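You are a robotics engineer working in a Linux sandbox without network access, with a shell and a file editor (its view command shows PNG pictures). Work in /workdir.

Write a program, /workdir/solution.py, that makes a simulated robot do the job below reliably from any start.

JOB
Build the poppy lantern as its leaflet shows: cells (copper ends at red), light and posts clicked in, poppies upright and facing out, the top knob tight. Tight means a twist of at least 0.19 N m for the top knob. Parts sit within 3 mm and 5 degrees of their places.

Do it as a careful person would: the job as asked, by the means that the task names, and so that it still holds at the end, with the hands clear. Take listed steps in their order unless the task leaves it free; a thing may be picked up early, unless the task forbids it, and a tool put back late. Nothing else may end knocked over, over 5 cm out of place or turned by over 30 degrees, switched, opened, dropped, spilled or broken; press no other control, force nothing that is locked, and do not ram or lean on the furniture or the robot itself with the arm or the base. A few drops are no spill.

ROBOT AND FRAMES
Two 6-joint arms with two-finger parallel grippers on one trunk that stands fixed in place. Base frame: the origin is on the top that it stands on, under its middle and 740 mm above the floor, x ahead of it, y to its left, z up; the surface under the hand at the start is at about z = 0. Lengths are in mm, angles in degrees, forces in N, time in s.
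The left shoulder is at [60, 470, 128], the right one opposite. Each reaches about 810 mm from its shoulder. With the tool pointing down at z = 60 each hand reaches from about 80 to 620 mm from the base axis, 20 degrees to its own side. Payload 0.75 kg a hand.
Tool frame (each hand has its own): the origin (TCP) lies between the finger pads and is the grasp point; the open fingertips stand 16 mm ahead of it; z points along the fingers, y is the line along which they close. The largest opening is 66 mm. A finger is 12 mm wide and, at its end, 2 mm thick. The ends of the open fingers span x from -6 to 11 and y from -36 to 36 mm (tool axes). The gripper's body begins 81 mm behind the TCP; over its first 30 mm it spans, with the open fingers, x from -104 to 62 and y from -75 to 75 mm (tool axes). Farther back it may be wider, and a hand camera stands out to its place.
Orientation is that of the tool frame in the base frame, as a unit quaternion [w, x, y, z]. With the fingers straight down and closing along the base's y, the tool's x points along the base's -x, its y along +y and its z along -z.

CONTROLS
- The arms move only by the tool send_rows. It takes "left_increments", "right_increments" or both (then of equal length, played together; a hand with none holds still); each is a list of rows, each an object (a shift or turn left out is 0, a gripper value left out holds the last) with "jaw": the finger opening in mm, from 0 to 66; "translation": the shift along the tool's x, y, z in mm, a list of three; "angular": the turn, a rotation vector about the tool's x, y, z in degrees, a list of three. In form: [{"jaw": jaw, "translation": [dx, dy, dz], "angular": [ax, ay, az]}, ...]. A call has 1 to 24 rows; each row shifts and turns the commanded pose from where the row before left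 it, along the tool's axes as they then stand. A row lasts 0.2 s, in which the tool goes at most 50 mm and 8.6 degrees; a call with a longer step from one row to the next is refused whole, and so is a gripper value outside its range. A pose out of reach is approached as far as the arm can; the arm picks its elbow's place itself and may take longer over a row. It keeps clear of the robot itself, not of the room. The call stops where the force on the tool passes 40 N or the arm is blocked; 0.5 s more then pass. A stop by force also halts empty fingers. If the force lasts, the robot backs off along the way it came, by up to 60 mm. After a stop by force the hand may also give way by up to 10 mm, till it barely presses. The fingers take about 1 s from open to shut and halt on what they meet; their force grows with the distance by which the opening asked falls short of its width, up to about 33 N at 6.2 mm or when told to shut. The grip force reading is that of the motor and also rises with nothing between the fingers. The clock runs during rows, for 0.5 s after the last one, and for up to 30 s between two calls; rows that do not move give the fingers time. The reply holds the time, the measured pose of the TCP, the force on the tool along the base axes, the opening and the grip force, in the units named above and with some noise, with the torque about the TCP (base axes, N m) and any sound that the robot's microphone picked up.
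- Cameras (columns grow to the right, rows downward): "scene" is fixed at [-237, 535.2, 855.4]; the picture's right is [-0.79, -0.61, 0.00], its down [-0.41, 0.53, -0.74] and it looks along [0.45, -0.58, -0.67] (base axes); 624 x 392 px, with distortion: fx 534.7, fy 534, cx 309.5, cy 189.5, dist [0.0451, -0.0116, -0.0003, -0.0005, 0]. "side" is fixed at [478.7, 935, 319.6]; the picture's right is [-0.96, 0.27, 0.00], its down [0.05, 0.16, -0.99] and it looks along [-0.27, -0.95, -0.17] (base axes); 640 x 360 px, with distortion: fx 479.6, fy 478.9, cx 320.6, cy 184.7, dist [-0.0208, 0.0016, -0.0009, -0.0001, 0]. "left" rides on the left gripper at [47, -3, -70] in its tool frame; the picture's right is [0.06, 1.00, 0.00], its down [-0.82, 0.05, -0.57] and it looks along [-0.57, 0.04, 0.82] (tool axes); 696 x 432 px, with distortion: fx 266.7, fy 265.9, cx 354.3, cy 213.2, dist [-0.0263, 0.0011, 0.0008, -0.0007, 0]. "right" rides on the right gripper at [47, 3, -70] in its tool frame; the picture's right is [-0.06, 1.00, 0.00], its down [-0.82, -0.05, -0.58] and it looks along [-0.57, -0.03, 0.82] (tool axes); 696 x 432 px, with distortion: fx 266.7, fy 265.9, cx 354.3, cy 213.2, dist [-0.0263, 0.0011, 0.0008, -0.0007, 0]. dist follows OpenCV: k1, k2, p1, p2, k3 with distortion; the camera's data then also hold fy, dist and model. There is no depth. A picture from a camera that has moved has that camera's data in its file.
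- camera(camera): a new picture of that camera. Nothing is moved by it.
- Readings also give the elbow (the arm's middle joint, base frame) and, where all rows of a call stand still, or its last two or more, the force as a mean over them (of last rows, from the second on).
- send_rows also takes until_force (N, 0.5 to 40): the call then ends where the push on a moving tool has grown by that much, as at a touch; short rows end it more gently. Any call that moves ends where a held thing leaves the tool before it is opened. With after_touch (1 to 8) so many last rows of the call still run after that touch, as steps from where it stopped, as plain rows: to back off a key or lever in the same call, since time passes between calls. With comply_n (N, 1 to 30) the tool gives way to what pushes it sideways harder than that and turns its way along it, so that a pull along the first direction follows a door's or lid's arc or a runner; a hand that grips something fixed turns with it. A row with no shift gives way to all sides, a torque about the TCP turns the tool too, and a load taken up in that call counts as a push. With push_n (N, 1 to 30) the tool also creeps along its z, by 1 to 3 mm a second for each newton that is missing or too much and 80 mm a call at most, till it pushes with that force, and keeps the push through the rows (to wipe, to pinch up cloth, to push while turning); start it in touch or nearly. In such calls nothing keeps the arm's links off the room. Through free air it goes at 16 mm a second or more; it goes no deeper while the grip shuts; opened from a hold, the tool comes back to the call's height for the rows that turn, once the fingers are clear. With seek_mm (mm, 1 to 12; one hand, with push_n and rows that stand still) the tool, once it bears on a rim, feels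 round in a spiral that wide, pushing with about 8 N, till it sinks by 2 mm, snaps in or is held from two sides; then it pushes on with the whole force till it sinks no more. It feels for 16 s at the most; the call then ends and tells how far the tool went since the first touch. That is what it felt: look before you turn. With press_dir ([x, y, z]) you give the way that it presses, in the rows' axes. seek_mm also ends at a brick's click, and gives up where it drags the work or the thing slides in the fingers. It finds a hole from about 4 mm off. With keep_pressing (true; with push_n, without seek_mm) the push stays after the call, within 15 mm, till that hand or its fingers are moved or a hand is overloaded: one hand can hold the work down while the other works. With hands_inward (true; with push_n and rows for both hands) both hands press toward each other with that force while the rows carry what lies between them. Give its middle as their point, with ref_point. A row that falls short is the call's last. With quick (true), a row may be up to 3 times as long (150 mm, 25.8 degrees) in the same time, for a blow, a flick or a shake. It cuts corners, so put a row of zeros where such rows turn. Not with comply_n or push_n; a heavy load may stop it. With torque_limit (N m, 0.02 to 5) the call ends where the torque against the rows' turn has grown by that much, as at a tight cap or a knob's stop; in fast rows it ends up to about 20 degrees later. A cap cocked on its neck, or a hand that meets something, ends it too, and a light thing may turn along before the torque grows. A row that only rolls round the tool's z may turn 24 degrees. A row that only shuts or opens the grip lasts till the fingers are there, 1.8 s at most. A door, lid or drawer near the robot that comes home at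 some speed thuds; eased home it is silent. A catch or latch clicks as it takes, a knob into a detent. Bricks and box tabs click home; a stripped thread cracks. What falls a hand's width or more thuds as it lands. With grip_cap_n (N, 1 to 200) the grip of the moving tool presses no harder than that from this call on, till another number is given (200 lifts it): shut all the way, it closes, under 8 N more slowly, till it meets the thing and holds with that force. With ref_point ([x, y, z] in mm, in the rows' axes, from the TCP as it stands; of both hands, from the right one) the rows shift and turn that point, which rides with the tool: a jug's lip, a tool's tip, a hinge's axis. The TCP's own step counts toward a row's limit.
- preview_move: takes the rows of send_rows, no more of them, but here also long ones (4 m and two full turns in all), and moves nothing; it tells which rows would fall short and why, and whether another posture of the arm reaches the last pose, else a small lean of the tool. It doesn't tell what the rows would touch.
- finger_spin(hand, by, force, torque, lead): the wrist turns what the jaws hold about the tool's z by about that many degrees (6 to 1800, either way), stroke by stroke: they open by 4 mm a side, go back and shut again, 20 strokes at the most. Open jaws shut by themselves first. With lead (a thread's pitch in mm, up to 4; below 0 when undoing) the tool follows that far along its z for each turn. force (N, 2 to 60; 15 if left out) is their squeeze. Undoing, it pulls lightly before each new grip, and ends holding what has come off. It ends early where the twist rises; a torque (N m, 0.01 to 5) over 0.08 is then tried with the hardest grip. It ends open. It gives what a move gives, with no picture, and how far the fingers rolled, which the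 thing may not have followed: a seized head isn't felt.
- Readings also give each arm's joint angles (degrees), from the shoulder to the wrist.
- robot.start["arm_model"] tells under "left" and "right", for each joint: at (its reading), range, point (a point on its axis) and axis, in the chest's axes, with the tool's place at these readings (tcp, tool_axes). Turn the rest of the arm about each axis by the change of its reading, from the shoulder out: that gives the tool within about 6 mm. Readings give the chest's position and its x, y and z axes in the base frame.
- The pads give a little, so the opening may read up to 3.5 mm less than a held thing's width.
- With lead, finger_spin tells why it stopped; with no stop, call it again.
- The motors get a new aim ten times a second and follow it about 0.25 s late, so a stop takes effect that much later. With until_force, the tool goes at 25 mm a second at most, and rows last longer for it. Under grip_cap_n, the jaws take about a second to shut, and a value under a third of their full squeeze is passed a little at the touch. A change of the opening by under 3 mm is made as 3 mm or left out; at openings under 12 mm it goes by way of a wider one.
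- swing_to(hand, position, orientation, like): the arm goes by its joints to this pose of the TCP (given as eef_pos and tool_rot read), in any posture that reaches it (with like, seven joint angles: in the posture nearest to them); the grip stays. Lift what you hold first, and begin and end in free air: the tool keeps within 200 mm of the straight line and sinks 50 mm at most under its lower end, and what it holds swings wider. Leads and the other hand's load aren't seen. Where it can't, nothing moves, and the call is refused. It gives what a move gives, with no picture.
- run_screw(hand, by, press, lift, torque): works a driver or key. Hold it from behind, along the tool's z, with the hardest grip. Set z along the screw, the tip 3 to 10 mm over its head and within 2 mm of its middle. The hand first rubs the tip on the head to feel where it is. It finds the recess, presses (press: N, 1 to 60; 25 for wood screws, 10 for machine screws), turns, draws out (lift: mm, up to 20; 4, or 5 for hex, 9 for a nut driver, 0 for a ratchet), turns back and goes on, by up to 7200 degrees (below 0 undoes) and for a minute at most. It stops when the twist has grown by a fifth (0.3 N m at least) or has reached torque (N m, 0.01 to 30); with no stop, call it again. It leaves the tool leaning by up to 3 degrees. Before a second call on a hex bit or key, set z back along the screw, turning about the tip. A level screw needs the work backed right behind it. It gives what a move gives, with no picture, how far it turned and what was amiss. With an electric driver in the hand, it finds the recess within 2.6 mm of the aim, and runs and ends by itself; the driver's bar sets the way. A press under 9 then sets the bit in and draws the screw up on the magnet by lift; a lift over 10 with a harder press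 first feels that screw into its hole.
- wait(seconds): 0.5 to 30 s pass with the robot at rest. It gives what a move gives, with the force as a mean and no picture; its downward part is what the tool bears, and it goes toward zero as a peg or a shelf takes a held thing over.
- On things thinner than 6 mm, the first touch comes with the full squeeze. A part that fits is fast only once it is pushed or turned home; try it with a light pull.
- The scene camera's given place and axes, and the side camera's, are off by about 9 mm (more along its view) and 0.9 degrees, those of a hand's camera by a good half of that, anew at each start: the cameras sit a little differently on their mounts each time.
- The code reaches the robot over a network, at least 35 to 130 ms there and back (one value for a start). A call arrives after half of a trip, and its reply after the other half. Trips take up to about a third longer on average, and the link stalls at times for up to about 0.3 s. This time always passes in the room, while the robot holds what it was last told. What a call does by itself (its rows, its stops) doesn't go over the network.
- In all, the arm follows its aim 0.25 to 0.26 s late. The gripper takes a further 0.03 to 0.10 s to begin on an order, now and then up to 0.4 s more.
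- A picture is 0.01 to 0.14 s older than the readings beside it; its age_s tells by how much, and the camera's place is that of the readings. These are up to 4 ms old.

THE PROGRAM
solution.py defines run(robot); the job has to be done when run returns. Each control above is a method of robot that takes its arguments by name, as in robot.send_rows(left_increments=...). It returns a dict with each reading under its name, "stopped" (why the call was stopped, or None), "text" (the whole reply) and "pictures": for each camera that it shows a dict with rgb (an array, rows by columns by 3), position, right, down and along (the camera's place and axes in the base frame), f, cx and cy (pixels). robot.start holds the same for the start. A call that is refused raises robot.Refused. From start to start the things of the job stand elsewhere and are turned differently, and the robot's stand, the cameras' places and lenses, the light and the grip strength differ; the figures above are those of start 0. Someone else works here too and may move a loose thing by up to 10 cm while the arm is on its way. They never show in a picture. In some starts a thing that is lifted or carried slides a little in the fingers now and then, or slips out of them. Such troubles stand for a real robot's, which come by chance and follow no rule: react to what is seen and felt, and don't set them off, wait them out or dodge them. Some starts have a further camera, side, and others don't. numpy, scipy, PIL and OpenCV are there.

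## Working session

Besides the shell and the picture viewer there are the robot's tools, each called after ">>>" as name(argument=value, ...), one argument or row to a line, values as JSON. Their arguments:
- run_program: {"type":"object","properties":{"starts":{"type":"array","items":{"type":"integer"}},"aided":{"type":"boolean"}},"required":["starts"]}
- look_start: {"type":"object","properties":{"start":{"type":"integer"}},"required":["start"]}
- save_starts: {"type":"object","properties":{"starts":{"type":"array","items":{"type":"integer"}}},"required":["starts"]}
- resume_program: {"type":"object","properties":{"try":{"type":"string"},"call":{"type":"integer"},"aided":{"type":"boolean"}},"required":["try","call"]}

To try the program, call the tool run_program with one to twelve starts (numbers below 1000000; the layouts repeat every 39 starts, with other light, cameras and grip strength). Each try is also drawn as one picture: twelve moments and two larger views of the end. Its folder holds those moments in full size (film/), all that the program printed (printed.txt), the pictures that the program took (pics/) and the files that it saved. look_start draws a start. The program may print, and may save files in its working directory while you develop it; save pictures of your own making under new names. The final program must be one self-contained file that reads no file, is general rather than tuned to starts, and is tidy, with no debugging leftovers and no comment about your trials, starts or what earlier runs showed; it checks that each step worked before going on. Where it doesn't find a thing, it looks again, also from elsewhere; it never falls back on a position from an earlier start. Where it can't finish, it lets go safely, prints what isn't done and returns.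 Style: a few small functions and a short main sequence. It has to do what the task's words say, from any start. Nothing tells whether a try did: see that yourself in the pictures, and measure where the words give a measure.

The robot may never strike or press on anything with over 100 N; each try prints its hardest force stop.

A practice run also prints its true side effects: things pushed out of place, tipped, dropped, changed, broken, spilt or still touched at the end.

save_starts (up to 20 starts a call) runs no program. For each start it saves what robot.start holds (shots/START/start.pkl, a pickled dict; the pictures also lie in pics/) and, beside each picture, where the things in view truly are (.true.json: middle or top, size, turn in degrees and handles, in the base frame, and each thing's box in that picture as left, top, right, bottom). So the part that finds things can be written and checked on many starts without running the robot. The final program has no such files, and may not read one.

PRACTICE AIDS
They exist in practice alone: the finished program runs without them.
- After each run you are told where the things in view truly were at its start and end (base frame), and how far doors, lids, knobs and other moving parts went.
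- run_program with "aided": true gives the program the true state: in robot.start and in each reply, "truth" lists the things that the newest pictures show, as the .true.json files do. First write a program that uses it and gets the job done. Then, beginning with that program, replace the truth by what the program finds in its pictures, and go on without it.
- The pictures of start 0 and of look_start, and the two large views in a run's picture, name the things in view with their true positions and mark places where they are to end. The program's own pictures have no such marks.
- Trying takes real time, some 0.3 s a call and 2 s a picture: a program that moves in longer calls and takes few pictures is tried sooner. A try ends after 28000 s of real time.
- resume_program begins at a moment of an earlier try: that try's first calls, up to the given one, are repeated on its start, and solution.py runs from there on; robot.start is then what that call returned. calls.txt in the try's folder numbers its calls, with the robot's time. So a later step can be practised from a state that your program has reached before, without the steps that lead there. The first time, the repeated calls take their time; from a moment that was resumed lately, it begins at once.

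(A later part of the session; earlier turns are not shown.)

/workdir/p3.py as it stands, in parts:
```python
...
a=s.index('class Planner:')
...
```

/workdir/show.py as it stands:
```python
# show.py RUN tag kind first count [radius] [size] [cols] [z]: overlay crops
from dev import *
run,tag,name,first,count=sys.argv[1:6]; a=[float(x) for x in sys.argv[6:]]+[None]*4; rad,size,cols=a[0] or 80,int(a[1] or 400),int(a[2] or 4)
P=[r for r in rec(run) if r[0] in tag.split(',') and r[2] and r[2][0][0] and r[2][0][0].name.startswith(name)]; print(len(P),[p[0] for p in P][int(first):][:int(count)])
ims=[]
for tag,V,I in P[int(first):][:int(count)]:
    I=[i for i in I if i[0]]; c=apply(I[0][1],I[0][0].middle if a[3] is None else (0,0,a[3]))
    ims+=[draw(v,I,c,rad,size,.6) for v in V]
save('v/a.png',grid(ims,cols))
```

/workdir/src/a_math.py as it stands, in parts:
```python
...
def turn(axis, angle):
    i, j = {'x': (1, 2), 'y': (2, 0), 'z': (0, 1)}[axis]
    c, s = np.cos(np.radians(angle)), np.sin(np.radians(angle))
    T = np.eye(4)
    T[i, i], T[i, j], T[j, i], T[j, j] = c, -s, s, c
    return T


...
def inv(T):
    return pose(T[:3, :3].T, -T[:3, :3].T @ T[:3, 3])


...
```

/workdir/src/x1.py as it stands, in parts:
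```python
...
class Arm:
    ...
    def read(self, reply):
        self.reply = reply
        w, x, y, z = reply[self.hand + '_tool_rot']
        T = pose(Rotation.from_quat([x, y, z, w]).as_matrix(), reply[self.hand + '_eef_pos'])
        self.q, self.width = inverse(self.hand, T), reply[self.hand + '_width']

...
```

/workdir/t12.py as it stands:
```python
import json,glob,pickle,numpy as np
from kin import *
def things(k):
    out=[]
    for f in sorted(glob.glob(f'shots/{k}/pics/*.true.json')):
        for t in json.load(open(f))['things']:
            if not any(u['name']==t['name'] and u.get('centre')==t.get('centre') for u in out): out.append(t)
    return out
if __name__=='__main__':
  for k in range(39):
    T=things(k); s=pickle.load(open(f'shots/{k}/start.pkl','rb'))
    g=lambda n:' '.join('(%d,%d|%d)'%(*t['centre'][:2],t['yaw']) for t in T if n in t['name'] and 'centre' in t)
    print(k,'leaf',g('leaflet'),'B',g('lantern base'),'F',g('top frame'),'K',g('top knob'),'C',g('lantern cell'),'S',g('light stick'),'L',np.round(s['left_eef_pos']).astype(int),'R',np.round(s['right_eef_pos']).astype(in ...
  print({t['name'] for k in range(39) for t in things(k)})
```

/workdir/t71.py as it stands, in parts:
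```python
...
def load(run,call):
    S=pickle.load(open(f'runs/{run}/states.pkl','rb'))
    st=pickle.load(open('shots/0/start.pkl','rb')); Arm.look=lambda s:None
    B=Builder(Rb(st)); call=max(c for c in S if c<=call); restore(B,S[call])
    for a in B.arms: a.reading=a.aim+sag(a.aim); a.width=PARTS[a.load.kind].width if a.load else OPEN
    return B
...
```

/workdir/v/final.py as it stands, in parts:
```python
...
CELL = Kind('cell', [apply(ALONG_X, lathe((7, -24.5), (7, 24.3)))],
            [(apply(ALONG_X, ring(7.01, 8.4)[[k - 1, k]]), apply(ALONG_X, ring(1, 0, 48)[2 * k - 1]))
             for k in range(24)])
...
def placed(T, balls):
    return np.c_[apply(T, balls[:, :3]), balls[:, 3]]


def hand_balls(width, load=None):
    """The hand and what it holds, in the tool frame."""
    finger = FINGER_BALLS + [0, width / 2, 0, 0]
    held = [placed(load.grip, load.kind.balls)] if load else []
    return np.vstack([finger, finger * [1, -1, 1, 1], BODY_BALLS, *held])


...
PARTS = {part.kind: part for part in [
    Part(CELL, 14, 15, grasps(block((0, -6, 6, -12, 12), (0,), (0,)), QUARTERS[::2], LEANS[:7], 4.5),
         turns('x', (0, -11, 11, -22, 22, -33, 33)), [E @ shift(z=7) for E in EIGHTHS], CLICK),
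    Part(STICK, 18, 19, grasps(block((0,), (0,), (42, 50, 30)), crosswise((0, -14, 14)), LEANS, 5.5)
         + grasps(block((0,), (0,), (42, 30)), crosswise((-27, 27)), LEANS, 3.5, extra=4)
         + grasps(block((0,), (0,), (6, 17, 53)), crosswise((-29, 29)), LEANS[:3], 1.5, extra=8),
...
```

>>> run_program(
  starts=[38,66,40,42,45,48,51,54],
  aided=true,
)

```text
start 38: the program ran to its end; ended at 1392 s after 730 calls; force stops 0; side effects: none; picture: runs/041_start38/film.png
truly, at the start (base frame, mm): lantern base middle [201.0, -197.0, 21.0], turned -85.0 degrees; poppy pane middle [88.0, -25.0, 52.0], turned -76.0 degrees; poppy pane middle [123.0, -16.0, 52.0], turned -76.0 degrees; poppy pane middle [163.0, -6.0, 52.0], turned -76.0 degrees; poppy pane middle [198.0, 2.0, 52.0], turned -76.0 degrees; top frame middle [400.0, -370.0, 24.0], turned -90.0 degrees; lantern roof middle [391.0, -219.0, 19.0], turned 90.0 degrees; lantern cell middle [76.0, -202.0, 7.0], turned -71.0 degrees; lantern cell middle [126.0, -320.0, 7.0], turned 94.0 degrees; light stick middle [321.0, -350.0, 10.0], turned -22.0 degrees; grooved post middle [280.0, -316.0, 65.0], turned -90.0 degrees; grooved post middle [280.0, -355.0, 65.0], turned -90.0 degrees; grooved post middle [280.0, -394.0, 65.0], turned -90.0 degrees; grooved post middle [280.0, -433.0, 65.0], turned -90.0 degrees; top knob middle [327.0, -90.0, 15.0], turned -20.0 degrees; fan guard middle [390.0, 450.0, 5.0], turned -90.0 degrees
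truly, at the end (base frame, mm): lantern base middle [201.0, -196.0, 21.0], turned -86.0 degrees; poppy pane middle [155.0, -199.0, 74.0], turned -86.0 degrees; poppy pane middle [205.0, -241.0, 74.0], turned 4.0 degrees; poppy pane middle [198.0, -150.0, 74.0], turned -176.0 degrees; poppy pane middle [247.0, -192.0, 74.0], turned 94.0 degrees; top frame middle [201.0, -196.0, 146.0], turned -86.0 degrees; lantern roof middle [201.0, -195.0, 145.0], turned 93.0 degrees; lantern cell middle [175.0, -198.0, 37.0], turned -85.0 degrees; lantern cell middle [227.0, -194.0, 37.0], turned -85.0 degrees; light stick middle [201.0, -196.0, 52.0], turned -175.0 degrees; grooved post middle [250.0, -238.0, 73.0], turned 4.0 degrees; grooved post middle [243.0, -147.0, 73.0], turned -86.0 degrees; grooved post middle [158.0, -245.0, 73.0], turned -86.0 degrees; grooved post middle [152.0, -153.0, 73.0], turned 4.0 degrees; top knob middle [201.0, -196.0, 178.0], turned -11.0 degrees; spacer sleeve middle [360.0, 356.0, 26.0], turned 90.0 degrees

start 66: the program ran to its end; ended at 2195 s after 1045 calls; force stops 0; side effects: none; picture: runs/041_start66/film.png
truly, at the start (base frame, mm): lantern base middle [298.0, -69.0, 21.0], turned -87.0 degrees; poppy pane middle [205.0, 87.0, 52.0], turned -79.0 degrees; poppy pane middle [240.0, 93.0, 52.0], turned -79.0 degrees; poppy pane middle [280.0, 101.0, 52.0], turned -79.0 degrees; poppy pane middle [316.0, 108.0, 52.0], turned -79.0 degrees; top frame middle [490.0, -398.0, 24.0], turned -8.0 degrees; lantern roof middle [452.0, -141.0, 19.0], turned -91.0 degrees; lantern cell middle [78.0, -147.0, 7.0], turned -8.0 degrees; lantern cell middle [305.0, -188.0, 11.0], turned 109.0 degrees; light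 stick middle [123.0, -228.0, 10.0], turned 112.0 degrees; grooved post middle [339.0, -217.0, 65.0], turned -88.0 degrees; grooved post middle [341.0, -256.0, 65.0], turned -88.0 degrees; grooved post middle [343.0, -295.0, 65.0], turned -88.0 degrees; grooved post middle [344.0, -334.0, 65.0], turned -88.0 degrees; top knob middle [488.0, 89.0, 15.0], turned -167.0 degrees; panel rack middle [260.0, 97.0, 10.0], turned -79.0 degrees
truly, at the end (base frame, mm): lantern base middle [328.0, -82.0, 21.0], turned -102.0 degrees; poppy pane middle [373.0, -92.0, 74.0], turned 78.0 degrees; poppy pane middle [338.0, -37.0, 74.0], turned 168.0 degrees; poppy pane middle [318.0, -128.0, 74.0], turned -12.0 degrees; poppy pane middle [283.0, -73.0, 74.0], turned -102.0 degrees; top frame middle [328.0, -82.0, 146.0], turned 77.0 degrees; lantern roof middle [328.0, -82.0, 145.0], turned -14.0 degrees; lantern cell middle [302.0, -77.0, 37.0], turned -102.0 degrees; lantern cell middle [353.0, -88.0, 37.0], turned -103.0 degrees; light stick middle [328.0, -82.0, 52.0], turned -13.0 degrees; grooved post middle [363.0, -137.0, 73.0], turned -13.0 degrees; grooved post middle [383.0, -47.0, 73.0], turned -12.0 degrees; grooved post middle [273.0, -117.0, 73.0], turned -103.0 degrees; grooved post middle [293.0, -28.0, 73.0], turned -103.0 degrees; top knob middle [328.0, -82.0, 178.0], turned 151.0 degrees; motor driver middle [326.0, 375.0, 22.0], turned -90.0 degrees

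start 40: the program ran to its end; ended at 1491 s after 770 calls; force stops 0; side effects: none; picture: runs/041_start40/film.png
truly, at the start (base frame, mm): lantern base middle [248.0, -205.0, 21.0], turned -88.0 degrees; poppy pane middle [157.0, -9.0, 52.0], turned -87.0 degrees; poppy pane middle [193.0, -7.0, 52.0], turned -87.0 degrees; poppy pane middle [234.0, -5.0, 52.0], turned -87.0 degrees; poppy pane middle [269.0, -3.0, 52.0], turned -87.0 degrees; top frame middle [396.0, -416.0, 24.0], turned -80.0 degrees; lantern roof middle [396.0, -213.0, 19.0], turned -97.0 degrees; lantern cell middle [40.0, -177.0, 7.0], turned 107.0 degrees; lantern cell middle [238.0, -348.0, 17.0], turned -87.0 degrees; light stick middle [137.0, -133.0, 10.0], turned 48.0 degrees; grooved post middle [285.0, -323.0, 65.0], turned -87.0 degrees; grooved post middle [286.0, -362.0, 65.0], turned -87.0 degrees; grooved post middle [288.0, -401.0, 65.0], turned -87.0 degrees; grooved post middle [290.0, -440.0, 65.0], turned -87.0 degrees; top knob middle [386.0, -14.0, 15.0], turned -117.0 degrees; control box leaflet middle [577.0, 450.0, 133.0], turned -90.0 degrees
truly, at the end (base frame, mm): lantern base middle [248.0, -205.0, 21.0], turned -93.0 degrees; poppy pane middle [202.0, -203.0, 74.0], turned -93.0 degrees; poppy pane middle [246.0, -251.0, 74.0], turned -3.0 degrees; poppy pane middle [251.0, -159.0, 74.0], turned 177.0 degrees; poppy pane middle [295.0, -207.0, 74.0], turned 87.0 degrees; top frame middle [249.0, -205.0, 146.0], turned -3.0 degrees; lantern roof middle [249.0, -205.0, 145.0], turned -94.0 degrees; lantern cell middle [274.0, -207.0, 37.0], turned -93.0 degrees; light stick middle [248.0, -205.0, 52.0], turned 178.0 degrees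; grooved post middle [292.0, -253.0, 73.0], turned -93.0 degrees; grooved post middle [296.0, -161.0, 73.0], turned -93.0 degrees; grooved post middle [200.0, -249.0, 73.0], turned -3.0 degrees; grooved post middle [205.0, -157.0, 73.0], turned -3.0 degrees; top knob middle [249.0, -205.0, 178.0], turned -111.0 degrees; motor driver middle [276.0, 315.0, 22.0], turned -90.0 degrees; spacer sleeve middle [360.0, 304.0, 26.0], turned 90.0 degrees

start 42: the program ran to its end; ended at 1408 s after 731 calls; force stops 0; side effects: none; picture: runs/041_start42/film.png
truly, at the start (base frame, mm): lantern base middle [190.0, -141.0, 21.0], turned 101.0 degrees; poppy pane middle [216.0, 54.0, 52.0], turned -105.0 degrees; poppy pane middle [251.0, 44.0, 52.0], turned -105.0 degrees; poppy pane middle [290.0, 33.0, 52.0], turned -105.0 degrees; poppy pane middle [325.0, 23.0, 52.0], turned -105.0 degrees; top frame middle [391.0, -300.0, 24.0], turned -86.0 degrees; lantern roof middle [346.0, -133.0, 19.0], turned -86.0 degrees; lantern cell middle [58.0, -264.0, 7.0], turned -33.0 degrees; lantern cell middle [243.0, -282.0, 17.0], turned -93.0 degrees; light stick middle [433.0, -436.0, 10.0], turned 36.0 degrees; grooved post middle [292.0, -261.0, 65.0], turned -93.0 degrees; grooved post middle [290.0, -300.0, 65.0], turned -93.0 degrees; grooved post middle [287.0, -339.0, 65.0], turned -93.0 degrees; grooved post middle [285.0, -378.0, 65.0], turned -93.0 degrees; top knob middle [430.0, -33.0, 15.0], turned -107.0 degrees; control box leaflet middle [577.0, 500.0, 133.0], turned -90.0 degrees
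truly, at the end (base frame, mm): lantern base middle [190.0, -142.0, 21.0], turned 101.0 degrees; poppy pane middle [199.0, -186.0, 74.0], turned 11.0 degrees; poppy pane middle [145.0, -150.0, 74.0], turned -79.0 degrees; poppy pane middle [182.0, -96.0, 74.0], turned -169.0 degrees; poppy pane middle [235.0, -133.0, 74.0], turned 101.0 degrees; top frame middle [190.0, -142.0, 146.0], turned -80.0 degrees; lantern roof middle [189.0, -141.0, 145.0], turned -80.0 degrees; lantern cell middle [165.0, -147.0, 37.0], turned 100.0 degrees; lantern cell middle [216.0, -137.0, 37.0], turned 101.0 degrees; light stick middle [190.0, -142.0, 52.0], turned -168.0 degrees; grooved post middle [244.0, -178.0, 73.0], turned -79.0 degrees; grooved post middle [226.0, -88.0, 73.0], turned -79.0 degrees; grooved post middle [154.0, -196.0, 73.0], turned -79.0 degrees; grooved post middle [136.0, -105.0, 73.0], turned 11.0 degrees; top knob middle [190.0, -142.0, 178.0], turned -99.0 degrees; spacer sleeve middle [360.0, 406.0, 26.0], turned 90.0 degrees

start 45: the program ran to its end; ended at 1797 s after 862 calls; force stops 0; side effects: none; picture: runs/041_start45/film.png
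truly, at the start (base frame, mm): lantern base middle [165.0, -11.0, 21.0], turned 180.0 degrees; poppy pane middle [139.0, 127.0, 52.0], turned -90.0 degrees; poppy pane middle [175.0, 126.0, 52.0], turned -90.0 degrees; poppy pane middle [216.0, 126.0, 52.0], turned -90.0 degrees; poppy pane middle [252.0, 126.0, 52.0], turned -90.0 degrees; top frame middle [393.0, -248.0, 24.0], turned -93.0 degrees; lantern roof middle [354.0, -41.0, 19.0], turned -69.0 degrees; lantern cell middle [201.0, -186.0, 17.0], turned -99.0 degrees; lantern cell middle [244.0, -193.0, 17.0], turned -99.0 degrees; light stick middle [167.0, -136.0, 13.0], turned -142.0 degrees; grooved post middle [295.0, -177.0, 65.0], turned -99.0 degrees; grooved post middle [289.0, -216.0, 65.0], turned -99.0 degrees; grooved post middle [283.0, -254.0, 65.0], turned -99.0 degrees; grooved post middle [276.0, -293.0, 65.0], turned -99.0 degrees; top knob middle [303.0, 108.0, 15.0], turned 134.0 degrees; panel rack middle [196.0, 126.0, 10.0], turned -90.0 degrees
truly, at the end (base frame, mm): lantern base middle [164.0, -9.0, 21.0], turned 178.0 degrees; poppy pane middle [118.0, -7.0, 74.0], turned -92.0 degrees; poppy pane middle [162.0, -54.0, 74.0], turned -2.0 degrees; poppy pane middle [166.0, 38.0, 74.0], turned 178.0 degrees; poppy pane middle [210.0, -11.0, 74.0], turned 88.0 degrees; top frame middle [164.0, -9.0, 146.0], turned -93.0 degrees; lantern roof middle [164.0, -9.0, 145.0], turned -94.0 degrees; lantern cell middle [163.0, -35.0, 38.0], turned 178.0 degrees; lantern cell middle [165.0, 17.0, 37.0], turned 178.0 degrees; light stick middle [164.0, -9.0, 52.0], turned -3.0 degrees; grooved post middle [212.0, 35.0, 73.0], turned -92.0 degrees; grooved post middle [208.0, -56.0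, 73.0], turned -92.0 degrees; grooved post middle [116.0, -53.0, 73.0], turned -92.0 degrees; grooved post middle [120.0, 39.0, 73.0], turned -92.0 degrees; top knob middle [164.0, -9.0, 178.0], turned 114.0 degrees; motor driver middle [276.0, 385.0, 22.0], turned -90.0 degrees

start 48: the program ran to its end; ended at 1404 s after 729 calls; force stops 0; side effects: none; picture: runs/041_start48/film.png
truly, at the start (base frame, mm): lantern base middle [234.0, -90.0, 21.0], turned -118.0 degrees; poppy pane middle [307.0, 78.0, 52.0], turned -62.0 degrees; poppy pane middle [339.0, 95.0, 52.0], turned -62.0 degrees; poppy pane middle [375.0, 114.0, 52.0], turned -62.0 degrees; poppy pane middle [407.0, 131.0, 52.0], turned -62.0 degrees; top frame middle [477.0, -361.0, 24.0], turned 162.0 degrees; lantern roof middle [445.0, -115.0, 19.0], turned -90.0 degrees; lantern cell middle [115.0, -216.0, 7.0], turned -20.0 degrees; lantern cell middle [292.0, -241.0, 17.0], turned -82.0 degrees; light stick middle [165.0, -293.0, 10.0], turned -157.0 degrees; grooved post middle [336.0, -211.0, 65.0], turned -82.0 degrees; grooved post middle [342.0, -250.0, 65.0], turned -82.0 degrees; grooved post middle [347.0, -289.0, 65.0], turned -82.0 degrees; grooved post middle [352.0, -327.0, 65.0], turned -82.0 degrees; top knob middle [482.0, -18.0, 15.0], turned -176.0 degrees; panel rack middle [357.0, 104.0, 10.0], turned -62.0 degrees
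truly, at the end (base frame, mm): lantern base middle [234.0, -88.0, 21.0], turned -119.0 degrees; poppy pane middle [274.0, -109.0, 74.0], turned 61.0 degrees; poppy pane middle [212.0, -127.0, 74.0], turned -29.0 degrees; poppy pane middle [256.0, -47.0, 74.0], turned 152.0 degrees; poppy pane middle [193.0, -65.0, 74.0], turned -119.0 degrees; top frame middle [234.0, -88.0, 146.0], turned -119.0 degrees; lantern roof middle [234.0, -87.0, 145.0], turned -30.0 degrees; lantern cell middle [257.0, -100.0, 37.0], turned -119.0 degrees; lantern cell middle [211.0, -75.0, 37.0], turned -119.0 degrees; light stick middle [234.0, -88.0, 52.0], turned -29.0 degrees; grooved post middle [171.0, -106.0, 73.0], turned -29.0 degrees; grooved post middle [215.0, -25.0, 73.0], turned -29.0 degrees; grooved post middle [252.0, -150.0, 73.0], turned -29.0 degrees; grooved post middle [296.0, -69.0, 73.0], turned -29.0 degrees; top knob middle [234.0, -88.0, 178.0], turned -136.0 degrees; motor driver middle [326.0, 415.0, 22.0], turned -90.0 degrees

start 51: the program ran to its end; ended at 1501 s after 758 calls; force stops 0; side effects: none; picture: runs/041_start51/film.png
truly, at the start (base frame, mm): lantern base middle [251.0, -75.0, 21.0], turned -96.0 degrees; poppy pane middle [213.0, 114.0, 52.0], turned -89.0 degrees; poppy pane middle [249.0, 115.0, 52.0], turned -89.0 degrees; poppy pane middle [290.0, 115.0, 52.0], turned -89.0 degrees; poppy pane middle [326.0, 116.0, 52.0], turned -89.0 degrees; top frame middle [442.0, -266.0, 24.0], turned -88.0 degrees; lantern roof middle [436.0, -110.0, 19.0], turned -94.0 degrees; lantern cell middle [120.0, -248.0, 7.0], turned -141.0 degrees; lantern cell middle [275.0, -171.0, 7.0], turned 3.0 degrees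; light stick middle [364.0, -393.0, 10.0], turned 1.0 degrees; grooved post middle [330.0, -216.0, 65.0], turned -90.0 degrees; grooved post middle [330.0, -255.0, 65.0], turned -90.0 degrees; grooved post middle [330.0, -294.0, 65.0], turned -90.0 degrees; grooved post middle [330.0, -333.0, 65.0], turned -90.0 degrees; top knob middle [378.0, 51.0, 15.0], turned -153.0 degrees; panel rack middle [270.0, 115.0, 10.0], turned -89.0 degrees
truly, at the end (base frame, mm): lantern base middle [252.0, -74.0, 21.0], turned -96.0 degrees; poppy pane middle [247.0, -119.0, 74.0], turned -6.0 degrees; poppy pane middle [206.0, -69.0, 74.0], turned -96.0 degrees; poppy pane middle [257.0, -28.0, 74.0], turned 174.0 degrees; poppy pane middle [298.0, -79.0, 74.0], turned 84.0 degrees; top frame middle [251.0, -74.0, 146.0], turned -97.0 degrees; lantern roof middle [252.0, -73.0, 145.0], turned -97.0 degrees; lantern cell middle [226.0, -71.0, 37.0], turned -96.0 degrees; lantern cell middle [278.0, -77.0, 37.0], turned -96.0 degrees; light stick middle [252.0, -74.0, 52.0], turned -7.0 degrees; grooved post middle [292.0, -125.0, 73.0], turned -96.0 degrees; grooved post middle [302.0, -33.0, 73.0], turned -96.0 degrees; grooved post middle [201.0, -115.0, 73.0], turned -97.0 degrees; grooved post middle [211.0, -24.0, 73.0], turned -6.0 degrees; top knob middle [251.0, -74.0, 178.0], turned 158.0 degrees; motor driver middle [326.0, 415.0, 22.0], turned -90.0 degrees

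start 54: the program ran to its end; ended at 1498 s after 768 calls; force stops 0; side effects: none; picture: runs/041_start54/film.png
truly, at the start (base frame, mm): lantern base middle [279.0, -141.0, 21.0], turned 19.0 degrees; poppy pane middle [272.0, 90.0, 52.0], turned -120.0 degrees; poppy pane middle [303.0, 71.0, 52.0], turned -120.0 degrees; poppy pane middle [338.0, 51.0, 52.0], turned -120.0 degrees; poppy pane middle [369.0, 32.0, 52.0], turned -120.0 degrees; top frame middle [450.0, -320.0, 24.0], turned -90.0 degrees; lantern roof middle [445.0, -165.0, 19.0], turned -90.0 degrees; lantern cell middle [130.0, -324.0, 7.0], turned 42.0 degrees; lantern cell middle [279.0, -285.0, 13.0], turned -175.0 degrees; light stick middle [99.0, -132.0, 10.0], turned -173.0 degrees; grooved post middle [351.0, -305.0, 65.0], turned -96.0 degrees; grooved post middle [347.0, -343.0, 65.0], turned -96.0 degrees; grooved post middle [343.0, -382.0, 65.0], turned -96.0 degrees; grooved post middle [340.0, -421.0, 65.0], turned -96.0 degrees; top knob middle [397.0, -45.0, 15.0], turned 94.0 degrees; spacer sleeve middle [410.0, 406.0, 26.0], turned 90.0 degrees
truly, at the end (base frame, mm): lantern base middle [278.0, -141.0, 21.0], turned 19.0 degrees; poppy pane middle [294.0, -184.0, 74.0], turned 19.0 degrees; poppy pane middle [235.0, -155.0, 74.0], turned -71.0 degrees; poppy pane middle [264.0, -97.0, 74.0], turned -161.0 degrees; poppy pane middle [322.0, -126.0, 74.0], turned 109.0 degrees; top frame middle [278.0, -141.0, 146.0], turned -72.0 degrees; lantern roof middle [278.0, -140.0, 145.0], turned -72.0 degrees; lantern cell middle [287.0, -166.0, 38.0], turned 19.0 degrees; lantern cell middle [270.0, -116.0, 37.0], turned 19.0 degrees;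 light stick middle [278.0, -141.0, 52.0], turned 110.0 degrees; grooved post middle [220.0, -113.0, 73.0], turned 19.0 degrees; grooved post middle [307.0, -83.0, 73.0], turned -71.0 degrees; grooved post middle [250.0, -200.0, 73.0], turned -161.0 degrees; grooved post middle [337.0, -170.0, 73.0], turned -162.0 degrees; top knob middle [278.0, -141.0, 178.0], turned 92.0 degrees; motor driver middle [326.0, 365.0, 22.0], turned -90.0 degrees
```

```bash
cd /workdir; ./pr.sh $(ls runs | grep ^041_)
```

```text
== 041_start38 |67 cell R2 c73(1,4) >4 * @-1 |104 cell R1 >7 * @-1 |139 light R32 l70(1,22) >60 seek10 seek10 <BLOCKED> >61 * seek-0 @-0 |184 post R0 >0 * seek-1 @-1 |211 post R0 >1 * @-2 |242 post R0 s78(3,0) >0 * @-2 |274 post R0 <TRUTH moved parts stand [235. -375. 10.] -> [227. -378. 10.] tilt 0 call 286> >0 * @-1 |303 pane R15 >14 @-1 |342 pane R2 >0 @-2 |385 pane R2 >0 @-1 |430 pane R2 p59(6,3) W59(6,3) >0 @-1 |473 top R0 >0 w66(0.9) seek-1 @-1 |510 roof R0 >0 w78(1.6) @-2 |547 knob R0 >1 @0 |585 tight R0 k71(1,5)........ M0.33 M0.40 @-3 k67(3,28) <KNOB [0.63 -0.23 -4.7 0.07 -0.02 32.1 ]>  
== 041_start40 |68 cell R21 >6 * @-1 |99 cell R1 >4 * @-1 |130 light R2~ >90 g66(0,13) w63(1.7) <REPLAN> >89 w65(1.6) * @0 |169 post R0 >0 * seek-1 @-1 |197 post R0 s73(3,1) >0 * @-2 |228 post R0 >0 * @-1 |259 post R0 >0 * seek1 @1 |288 pane R3 >2 @-2 |329 pane R3 >1 S71(7,2) @-1 |370 pane R1 >1 @0 |411 pane R1 >0 @-3 P100(3,1) |464 top R0 >0 w65(0.5) seek-0 <BLOCKED> >0 b68(3,3) w66(0.3) @-2 |514 roof R0 <CALL 525 send_rows stopped in row 8 (right hand): the held thing left the tool;> <Setback: the right arm could not follow.> |554 roof R0 >0 w77(0.9) seek-1 @-1 |587 knob R0 k72(3,2) S61(2,5) g61(2,5) >4 @-4 |624 tight R0........ M0.33 M0.36 @-4 k66(3,30) <KNOB [-0.36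 -0.14 -5.13 0.04 0. 28.99]>  
== 041_start42 |69 cell R0 >9 * @-0 |104 cell R22 >6 * @-1 |139 light R32 l71(3,1) >59 * @-3 |173 post R0 >0 * seek-3 @-3 |207 post R0 >0 * seek-2 @-2 |235 post R0 >0 * @-1 |264 post R0 <TRUTH moved parts stand [244. -317. 10.] -> [236. -321. 10.] tilt 0 call 276> >0 * @1 |299 pane R3 r68(3,1) >0 @0 |346 pane R2 >0 @-2 |394 pane R3 >1 @-1 |437 pane R14 <TRUTH moved panel rack [271. 38. 10.] -> [267. 31. 10.] tilt 0 call 449> >15 @-1 |480 top R0 >1 w67(0.6) seek-0 @-0 |512 roof R0 >0 w75(1.2) @-2 |547 knob R0 k70(3,2) >1 @-1 |584 tight R0........ M0.35 M0.34 M0.45 @-2 k69(6,25) <KNOB [-0.87 -0.78 -7.29 0.01 0.01 24.88]>  
== 041_start45 |69 cell R11 >8 * @-0 |106 cell R22 c67(3,3) >7 * @-3 |136 light R29 g66(1,7) >60 seek6 seek1 <BLOCKED> >61 S60(8,6) g60(8,6) <REPLAN> >54 seek8 seek6 <BLOCKED> >54 * @-1 |224 post R0 >0 * @-4 |259 post R0 >1 * @-1 |292 post R0 >0 seek10 seek7 <BLOCKED> >0 S69(5,2) * seek-0 @-1 |347 post R0 <TRUTH moved parts stand [241. -228. 10.] -> [234. -232. 10.] tilt 0 call 358> >1 * @-0 |384 pane L3 r54(3,1) W51(6,1) >0 @-3 |431 pane R15 r59(3,0) W59(3,1) r67(3,1) >15 @-0 |484 pane L1 p53(4,0) W50(5,1) r76(3,0) >0 @-0 |531 pane L2 <TRUTH moved top knob [303. 108. 15.] -> [372. 147. 15.] tilt 0 call 544> >1 S69(4,1) @-2 |583 top R0 >0 w67(1.2) @-2 |613 roof R0 >0 w77(1.6) @-0 |650 knob L0 k16(2,7) W21(18,5) W28(31,8) <Setback: the knob is not where it was.> |681 knob L0 k68(3,4) >1 @-3 |717 tight L0........ M0.33 M0.35 M0.43 @-6 k72(6,28) <KNOB [0.17 0.17 -7.28 -0.01 0.01 27.75]>  
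== 041_start48 |67 cell R0 >8 * @-2 |101 cell R22 >7 * @-2 |136 light R1 >90 w66(0.9) * @-3 |168 post R0 >0 * seek-3 @-3 |197 post R0 >0 * seek-1 @-1 |222 post R0 s72(3,0) >0 * seek-2 @-2 |259 post R0 <TRUTH moved parts stand [300. -275. 10.] -> [291. -280. 10.] tilt 0 call 272> s75(3,0) >0 * @-4 |291 pane R15 r66(3,0) >13 S68(3,2) @-4 |338 pane R30 r64(4,0) >29 @-2 |383 pane L14 r66(3,1) p55(4,1) W70(4,1) r76(5,0) >14 @1 |429 pane L15 W62(4,0) r77(4,1) >13 @-2 |475 top R0 >0 w72(0.8) seek-0 @-0 |505 roof R0 >0 g75(1,9) w75(0.9) <REPLAN> >0 w74(0.9) @-0 |544 knob R15 >13 @-5 |584 tight R0........ M0.33 M0.35 M0.39 @-4 k70(5,28) <KNOB [0.24 0.14 -5.62 -0.03 0.01 27.27]>  
== 041_start51 |68 cell R0 >8 * @-2 |106 cell R1 >7 * @-3 |147 light R45 >45 * @-4 |182 post R0 >0 * seek-2 @-3 |216 post R0 >0 * seek-0 @-0 |244 post R0 s78(3,0) >1 * @-3 |276 post R0 >0 <TRUTH moved parts stand [285. -275. 10.] -> [277. -278. 10.] tilt 0 call 291> * @-4 |308 pane R15 r60(4,0) W56(6,0) >15 @-1 |359 pane L16 r68(3,1) S71(8,2) g71(8,2) r67(5,0) >16 @1 |407 pane L15 r60(3,0) W60(3,0) p45(4,2) W53(4,0) >14 @0 |449 pane L30 p49(4,1) W64(4,1) >30 g59(3,1) @-1 P100(3,3) |499 top R0 >0 w66(1.3) @-1 |535 roof R0 >0 w77(2.0) @-1 |571 knob R14 k75(2,5) >13 @-2 |617 tight R0........ M0.39 @-4 k66(5,33) <KNOB [0.94 -0.05 -6.64 -0.01 0.01 30.72]>  
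== 041_start54 |67 cell R0 >6 * @-0 |94 cell R21 >7 S68 * @-1 |130 light R45 l71(4,4) l72(1,6) g70(2,9) >45 * @-2 |165 post R0 >0 * seek-2 @-2 |194 post R0 s78(3,1) >0 * seek-2 @-1 |226 post R0 >0 * seek-2 @-2 |258 post R0 <TRUTH moved parts stand [301. -358. 10.] -> [293. -361. 10.] tilt 0 call 270> >0 * @-1 |298 pane R15 >14 @-0 |342 pane R15 >14 <BLOCKED> >15 S71(5,0) @0 |419 pane R14 r71(3,0) >14 W71 @0 |468 pane R14 r72(3,0) >14 @1 |514 top R0 >0 w67(1.1) @-2 |546 roof R0 >0 w76(1.0) @-3 |583 knob R0 >1 @-1 |626 tight R0 b75(3,0) k75(3,0)........ M0.33 M0.39 @-5 k65(2,28) <KNOB [0.08 -0.7 -4.18 0.03 -0.04 27.62]>  
== 041_start66 |67 cell R0 >7 * @-2 |97 cell R9 >7 seek-3 seek-3 <BLOCKED> >8 b30(4,1) W65(11,3) g63(1,7) <REPLAN> >14 seek1 seek1 <BLOCKED> >15 b66(5,2) seek1 seek1 <BLOCKED> >17 b35(4,3) W67(8,3) g63(0,5) <REPLAN> >22 seek1 seek1 <BLOCKED> >22 W64(4,1) seek3 seek3 <BLOCKED> >26 seek3 seek3 <BLOCKED> >26 b42(4,1) W71(9,1) seek3 seek3 <BLOCKED> >28 seek4 seek4 <BLOCKED> >25~ @-7 |372 cell R0 c54(5,4) W55(6,5) c54(3,0) >4 * @-3 |409 light R46 l67(0,21) >46 * @-3 |441 post R0 >0 * seek-2 @-3 |472 post R1 >0 * @0 |502 post R0 >0 * @-1 |538 post R1 >1 * @-2 |568 pane R3 r61(4,0) W61(4,0) >2 S68(5,2) @-3 |618 pane R15 r63(5,0) <TRUTH moved poppy pane [316. 108. 52.] -> [299. 101. 52.] tilt 6 call 633> <TRUTH moved panel rack [260. 97. 10.] -> [250. 91. 10.] tilt 0 call 633> g69(8,2) r52(3,1) W62(7,0) >16 S67(5,3) @2 |664 pane R15 p50(1,6) W46(3,4) W47(2,4) <Setback: the pane is not where it was.> r62(3,0) W62(3,0) |693 pane R15 >13 @1 |738 pane L29 p62(3,7) W37(5,2) r73(3,0) >30 @-1 |790 top R0 t66(3,0) >0 w70(0.9) @-3 |819 roof R0 >0 w74(0.8) @-2 |856 knob L30 >29 @3 |903 tight R0........ M0.35 M0.42 @-5 k67(6,30) <KNOB [0.02 0.4 -7.16 -0.01 -0.03 29.47]>   
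```

```bash
cd /workdir && awk '/^PICK cell/{n++} n==2' runs/041_start66/printed.txt | grep -v "settle\|anchor\|  grip\|^ grip" | head -90 | cut -c1-170; python show.py 041_start66 blocked cell 0 4 45 380 4
```

```text
PICK cell right lean 9.0 True call 97
 locate cell 0.7 85.3 [-0.69 -0.13 1.65 0.06 -1.23 -0.3 ]
 facing 0.75
 locate cell 0.67 175.0 [-0.07 -0.02 1.75 0. -0.1 0.14]
 down [0.03 0.23 -0.03] [-0.55 1.68 -0.39] F [0.8 1.2 4.8] w 24.8 0.0
 shut [0.06 0.07 -0.01] [-0.55 1.39 -0.79] F [2. 2.2 5.6] w 12.9 29.3
 up [-0.36 0.24 -0.45] [-0.97 -0.52 -1.93] F [1. 1.7 -8.5] w 12.9 29.2
 fine 0.72 70.36 [-0.27 0.04 2.53 -0.11 0.1 0.29]
 facing 0.0
PLACE lean 7.28 True call 108
 locate base 0.65 585.19 [-1.11 -0.02 0.05 0.12 0.11 -0.38]
 fine 0.64 107.74 [0.18 0.04 -0.1 -0.02 1.13 -0.25]
 facing 0.69
 hook 2.67 -2 [-0.55 0.21 -0.28] [-0.83 -0.53 7.05] F [-6.7 -12.8 -0.1] w 12.9 29.3
 hook 1.5 -4.2 [-0.64 0.29 -0.21] [-1.21 0.88 7.05] F [-7.2 -14.2 -0.8] w 12.9 29.1
 hook 0.09 -4.98 [-0.72 0.37 -0.22] [-1.1 0.88 7.06] F [-7.8 -15. 0.3] w 12.9 28.7
 z 7 [-0.72 0.38 -0.22] [-0.63 -4.07 6.56] F [-3.9 -6.9 4.7] w 12.9 28.8
 z 4 [-0.72 0.21 -0.36] [1.14 -3.98 4.47] F [-1.2 -4.5 5.1] w 12.9 28.3
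 z 1 [-0.72 0.21 -0.36] [1.43 -3.78 3.27] F [-0.7 -3.3 10.1] w 12.9 28.9
 z -2 [-0.64 0.29 -0.35] [1.11 -3.5 0.96] F [-1.5 -5.8 10.7] w 12.6 29.0
 z -5 [-0.63 0.3 -0.33] [0.79 -3.72 -1.84] F [-2. -4.9 10.3] w 12.9 29.1
 z -8 [-0.71 0.21 -0.33] [0.71 -3.31 -2.72] F [-1.3 -6. 15.3] w 12.9 29.4
 z -11 [-0.38 0.06 -0.22] [0.69 -3.32 -2.86] F [0.4 -1.9 20.3] w 12.9 28.8
 z -14 [-0.38 0.06 -0.22] [0.69 -3.32 -2.86] F [-1.9 -4. 23.3] w 12.9 29.7
 z -17 [-0.3 0.15 -0.22] [0.67 -3.32 -2.88] F [-4.1 -7.9 25.4] w 12.9 28.7
 z -20 [-0.3 -0.02 -0.21] [0.69 -3.22 -2.97] F [-4.5 -8.2 29.3] w 12.9 28.8
 CALL 138 send_rows None [-0.9, -0.8, 0.0]
 seek [1.63 -0.01 1.17] [0.1 -4.57 -2.95] F [1.1 16.3 12.1] w 12.9 28.9 False
 CALL 139 send_rows None [3.8, 0.6, 0.0]
 seek [2.25 0.6 3.81] [3.77 -3.99 -3.08] F [-6.5 3.7 13.1] w 12.9 29.0 False
BLOCKED
PLACE lean 8.3 True call 143
 locate base 0.3 538.57 [4.5 1.36 -0.54 0.18 -0.12 -0.97]
 wide 0.65 507.59 [5.23 11.36 0.09 -0.23 0.23 -3.07]
 fine 0.63 98.15 [0.64 -0.02 1.15 -0.02 6.72 -0.41]
 facing 0.22
REPLAN
PLACE lean 14.79 True call 147
 locate base 0.66 606.75 [-0.02 -0.01 -0.05 0.04 0.04 0.05]
 fine 0.66 91.29 [-0.08 0.09 -0.37 0.04 0.97 0.05]
 facing 0.22
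 hook 1.43 -1.13 [0.01 0.17 0.14] [-1.46 -0.33 7.23] F [-7.5 -14.5 -0.5] w 12.9 29.3
 hook 1.35 -3.18 [-0.15 0.3 -0.06] [-2.04 1.18 6.73] F [-9.4 -16.7 -0.9] w 12.9 28.9
 hook -0.14 -3.18 [-0.15 0.3 -0.06] [-2.04 1.18 6.73] F [-9.4 -16.7 -0.9] w 12.9 28.9
 z 7 [-0.15 0.31 -0.05] [-1.41 -2.19 6.14] F [-5.2 -9.7 3.2] w 12.9 28.5
 z 4 [-0.23 0.21 -0.2 ] [-0.03 -2.39 4.45] F [-0.5 -3. 6.2] w 12.9 29.3
 z 1 [-0.07 0.21 -0.19] [0.56 -2.31 3.73] F [-0.5 -2.3 8.9] w 12.9 29.6
 z -2 [-0.07 0.05 -0.16] [0.75 -2.22 1.34] F [-1.1 -2.6 11.3] w 12.9 29.0
 z -5 [-0.07 0.05 -0.16] [0.75 -2.22 1.04] F [3.3 2.5 15.9] w 12.9 29.5
 z -8 [0.01 0.13 -0.17] [0.75 -2.13 0.92] F [0.7 0.7 18.5] w 12.9 29.4
 z -11 [0.01 -0.03 -0.14] [0.75 -2.12 0.93] F [-3.8 -7.9 20.6] w 12.9 28.7
 z -14 [0.01 -0.03 -0.14] [0.75 -2.12 0.93] F [-3.6 -5.7 24.6] w 12.9 29.1
 z -17 [0.25 -0.11 -0.12] [0.65 -2.13 0.8 ] F [-8.3 -13.9 24.4] w 12.9 29.2
 z -20 [0.25 -0.11 -0.12] [0.65 -2.34 0.6 ] F [-12. -19.4 28.3] w 12.9 29.1
 CALL 168 send_rows None [-0.3, 0.5, 0.0]
 seek [-0.14 1.1 -0.4 ] [0.6 -2.14 0.8 ] F [-7.7 1.1 15.3] w 12.9 29.3 False
 CALL 169 send_rows None [2.5, -1.5, 0.0]
 seek [0.54 -0.39 2.22] [3.04 -3.12 1.2 ] F [7.3 13.7 9.9] w 12.9 29.2 False
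BLOCKED
PLACE lean 15.71 True call 173
 locate base 0.66 557.51 [2.89 5.47 -0.1 -0.01 -0.07 -1.52]
 fine 0.65 101.3 [0.13 -0.14 0.01 -0.19 1.27 0.41]
 facing 0.58
 hook 1.27 -0.97 [-0.16 0.2 -0.11] [-0.33 0.53 9.04] F [-8.8 -14.5 -1.4] w 12.9 28.7
 hook 0.49 -2.16 [-0.34 0.19 -0.2 ] [-0.23 0.74 8.76] F [-7.3 -11.8 0.2] w 12.9 29.0
 hook 0.28 -3.13 [-0.34 0.19 -0.2 ] [-0.03 1.34 8.06] F [-8.6 -15. -0.9] w 12.9 28.6
 z 7 [-0.49 0.36 -0.22] [0.23 -2.28 6.18] F [-7.8 -12.3 0.1] w 12.9 28.0
 z 4 [-0.25 0.28 -0.2 ] [1.01 -2.3 4.85] F [1.5 2.7 6.1] w 12.9 29.3
 z 1 [-0.26 0.11 -0.16] [0.92 -2.3 3.66] F [2.6 2.4 8.7] w 12.9 29.1
 z -2 [-0.25 0.1 -0.24] [0.91 -2.31 3.45] F [-0.9 -4.9 9.3] w 12.9 29.6
 z -5 [-0.09 0.1 -0.23] [1.1 -1.83 1.43] F [1.5 1.8 13.8] w 12.9 29.2
 z -8 [-0.08 0.1 -0.22] [1.01 -1.83 1.43] F [-2.4 -5.6 15.4] w 12.9 29.6
 z -11 [-0.01 0.01 -0.21] [1.01 -1.83 1.32] F [0.9 1.5 19.7] w 12.9 28.5
 z -14 [0.23 -0.07 -0.19] [1. -1.84 1.29] F [0. -0.5 23.1] w 12.9 28.7
 z -17 [0.23 -0.23 -0.16] [1.01 -1.84 1.2 ] F [-1.4 -2.2 26.5] w 12.9 28.4
 z -20 [0.31 -0.13 -0.01] [1. -1.74 1.19] F [-6.3 -9.3 29.9] w 12.9 28.5
 CALL 202 send_rows None [-0.6, -0.5, 0.0]
 seek [-0.41 0.44 -2.18] [0.27 -2.63 1.43] F [1. 5.8 15.1] w 12.9 28.7 False
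 CALL 203 send_rows None [-0.5, -0.3, 0.1]
 seek [0.72 0.36 2.39] [-0.1 -3.17 1.35] F [-12.2 -3.3 13.3] w 12.9 29.3 False
BLOCKED
PLACE lean 17.06 True call 207
 locate base 0.35 630.47 [3.21 4.19 -0.44 -0.07 -0.13 -2.65]
 wide 0.67 618.43 [3.39 8.27 0.13 -0.02 -0.07 -3.14]
 fine 0.63 99.71 [-0.06 -0. -0. 0.04 4.97 -0.08]
 facing 0.22
REPLAN
PLACE lean 22.11 True call 211
 locate base 0.72 590.5 [-0.33 -0.19 -0.25 0.1 -0.04 0. ]
 fine 0.62 96.6 [0.04 0.02 -0.2 0.02 -0.07 0.06]
8 ['blocked', 'blocked', 'blocked', 'blocked']
```

View /workdir/v/a.png

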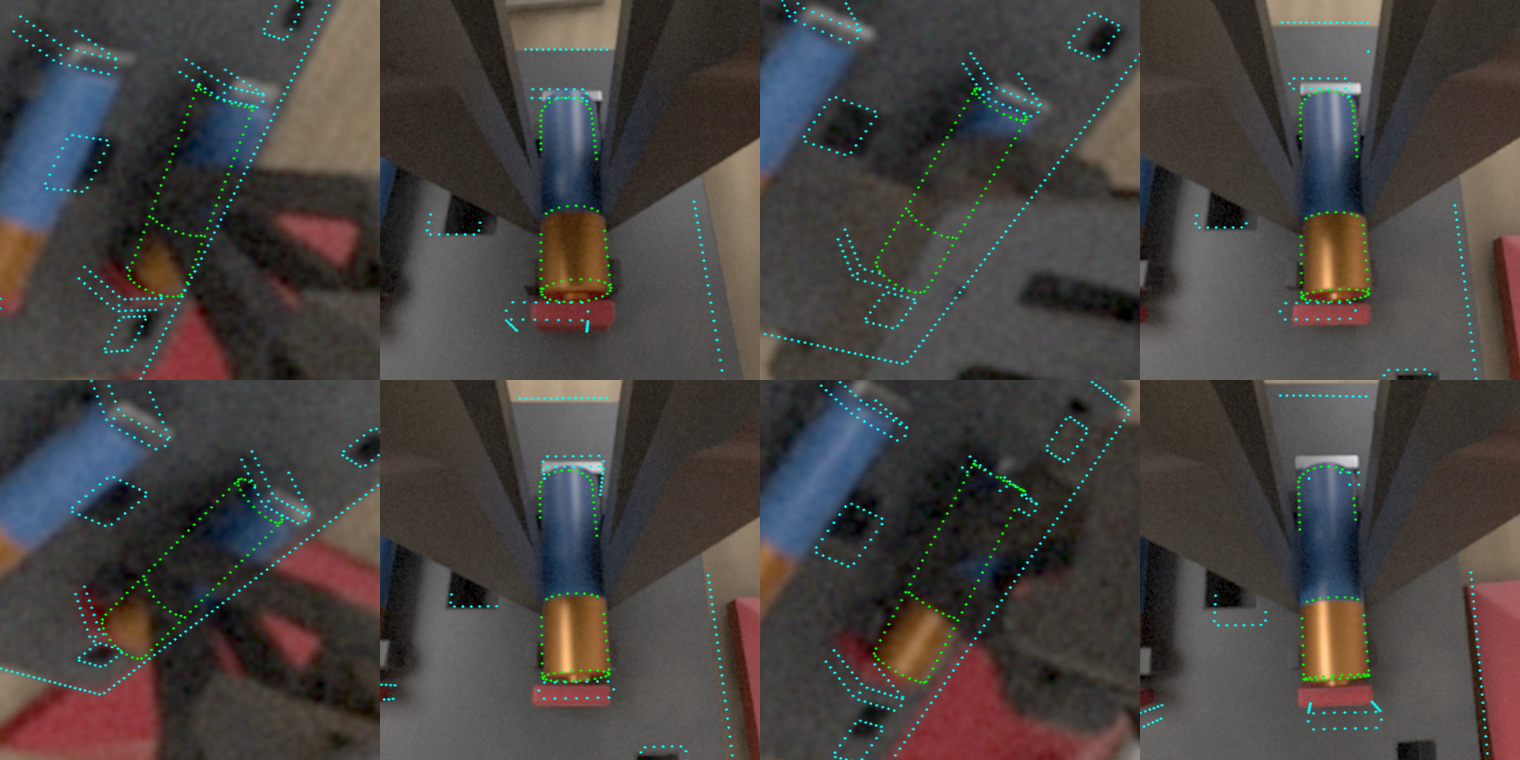

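```bash
cd /workdir && cat > t93.py <<'P'
from dev import *
import re
out=[]
for run in sorted(glob.glob('runs/03[5-7]_*')+glob.glob('runs/041_*')):
    try: S=pickle.load(open(run+'/states.pkl','rb'))
    except Exception: continue
    L=open(run+'/printed.txt').read()
    for m in re.finditer(r'PLACE lean (\S+) True call (\d+)\n(.*?)(?=\nP[LI][AC])',L,flags=re.S):
        st=S[int(m.group(2))]; ld=[a['load'] for a in st['arms'] if a['load']][0]
        if ld['kind']!='cell' or 'REPLAN' in m.group(3): continue
        best=None
        for tw in PARTS[CELL].twins:
            T=turn('y',-7)@tw@inv(ld['grip'])
            if best is None or abs(T[2,1])<abs(best[2,1]): best=T
        b=placed(best,hand_balls(13)); p=-(b[:,2]-b[:,3]).min()
        z=re.findall(r' z \S+ \[.*?\] \[\S+ \S+ (\S+?) ?\]',m.group(3))
        out.append((round(p,1),z[-1] if z else '',int('snap' in m.group(3)),round(float(m.group(1)))))
print(' '.join('%s:%s%s'%(p,z,'' if s else 'X') for p,z,s,l in sorted(out)))
P
python t93.py; awk '/^PICK roof/{n++} n==1' runs/041_start40/printed.txt | head -12 | cut -c1-250; grep -h -A8 "^PICK roof" runs/03[67]*/printed.txt runs/041*/printed.txt | grep "shut\|^ up" | awk '{print $1,$(NF-1),$NF}' | paste -s | cut -c1-900
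```

```text
2.8:-0.23 3.4:-2.24 3.8:-0. 3.8:-0.55 3.9:-0.13 4.0:-0.7 4.1:-0.79 4.5:-0.54 4.5:-0.63 4.6:-0.14 4.6:-1.24 4.6:-1.79 4.8:-0.25 4.8:-0.34 4.8:-0.53 4.8:-0.81 4.9:-1.03 5.0:-0.74 5.0:-1.08 5.0:-1.88 5.1:-0.78 5.1:-1.13 5.1:-1.45 5.1:0.14 5.1:0.22 5.1:0.85 5.2:-0.67 5.3:-0.37 5.3:-1.49 5.4:-0.21 5.4:-1.03 5.5:-0.88 5.5:-1.03 5.5:0.22 5.5:0.32 5.6:-0.47 5.6:-0.53 5.6:-1.3 5.7:-0.22 5.7:-0.53 5.7:-1.16 5.7:0.17 5.7:0.85 5.8:-1.22 5.8:-1.61 5.8:-1.87 5.8:-3.74 5.9:-0.29 5.9:-1.06 5.9:0. 6.0:-0.21 6.0:-1.53 6.1:-0.99 6.2:-0.43 6.3:-0.21 6.3:-0.85 6.4:-1.36 6.5:-0.29 6.5:-1.18 6.5:0.33 6.6:0.21 6.7:-0.06 6.9:0.38 7.4:-2.31 8.1:-2.97X 9.0:2.9X 9.1:1.19X 9.2:0.9X 9.5:0.6X 10.1:2.39X 10.5:3.09X 10.5:3.78X
PICK roof right lean 0.12 True call 514
 locate roof 0.76 197.33 [-0.52 0.41 -0.43 -0.14 -0.07 0. ]
 settle [-0.96 0.63 -0.47] [0.2 -0.08 0.23 -0.13 -0.23 0.34]
 settle [0.74 -1.59 -0.46] [-0.31 0. 0.09 0.18 -0.05 -0.41]
 settle [-0.16 -0.4 1.33] [0.01 -0.16 -0.02 -0.1 0.2 -0.09]
 locate roof 0.77 291.09 [-0.04 0.23 0.18 0.01 -0.02 -0.01]
 down [0.08 -0.09 -0.17] [0.13 0.15 0.35] F [1.6 0.8 5.6] w 39.5 0.1
 shut [0.08 -0.09 -0.31] [0.03 0.35 0.25] F [2.6 0.8 6.4] w 26.2 29.5
 CALL 525 send_rows stopped in row 8 (right hand): the held thing left the tool;
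Setback: the right arm could not follow.
 locate base 0.66 2056.24 [0.32 0.66 0.8 -0.03 0.16 -0.06]
 locate stand 0.75 864.33 [0.14 -0.12 -1.32 -0.23 -0.02 -0.01]
shut 26.7 28.8	up 26.7 28.5	shut 26.3 27.8	up 26.3 27.9	shut 26.7 32.8	shut 26.6 32.8	up 26.6 33.1	shut 26.7 28.1	up 26.7 29.0	shut 26.4 27.1	up 26.4 27.2	shut 26.7 22.7	up 26.7 22.5	shut 26.6 29.5	up 26.6 29.1	shut 26.6 28.7	up 26.6 29.0	shut 26.7 25.6	up 26.7 26.0	shut 26.7 30.8	up 26.7 30.6	shut 26.6 33.2	up 26.6 33.7	shut 26.4 25.9	up 26.4 26.5	shut 26.2 32.6	up 26.2 32.8	shut 26.7 31.3	up 26.7 30.9	shut 26.6 21.9	up 26.6 22.2	shut 26.2 29.5	shut 27.0 29.1	up 27.0 29.1	shut 26.2 30.7	up 26.2 30.2	shut 26.8 30.5	up 26.8 29.8	shut 27.0 32.4	up 27.0 32.4	shut 26.6 30.2	up 26.6 30.3	shut 26.2 32.9	up 26.2 32.8	shut 26.6 29.1	up 26.6 29.0
```

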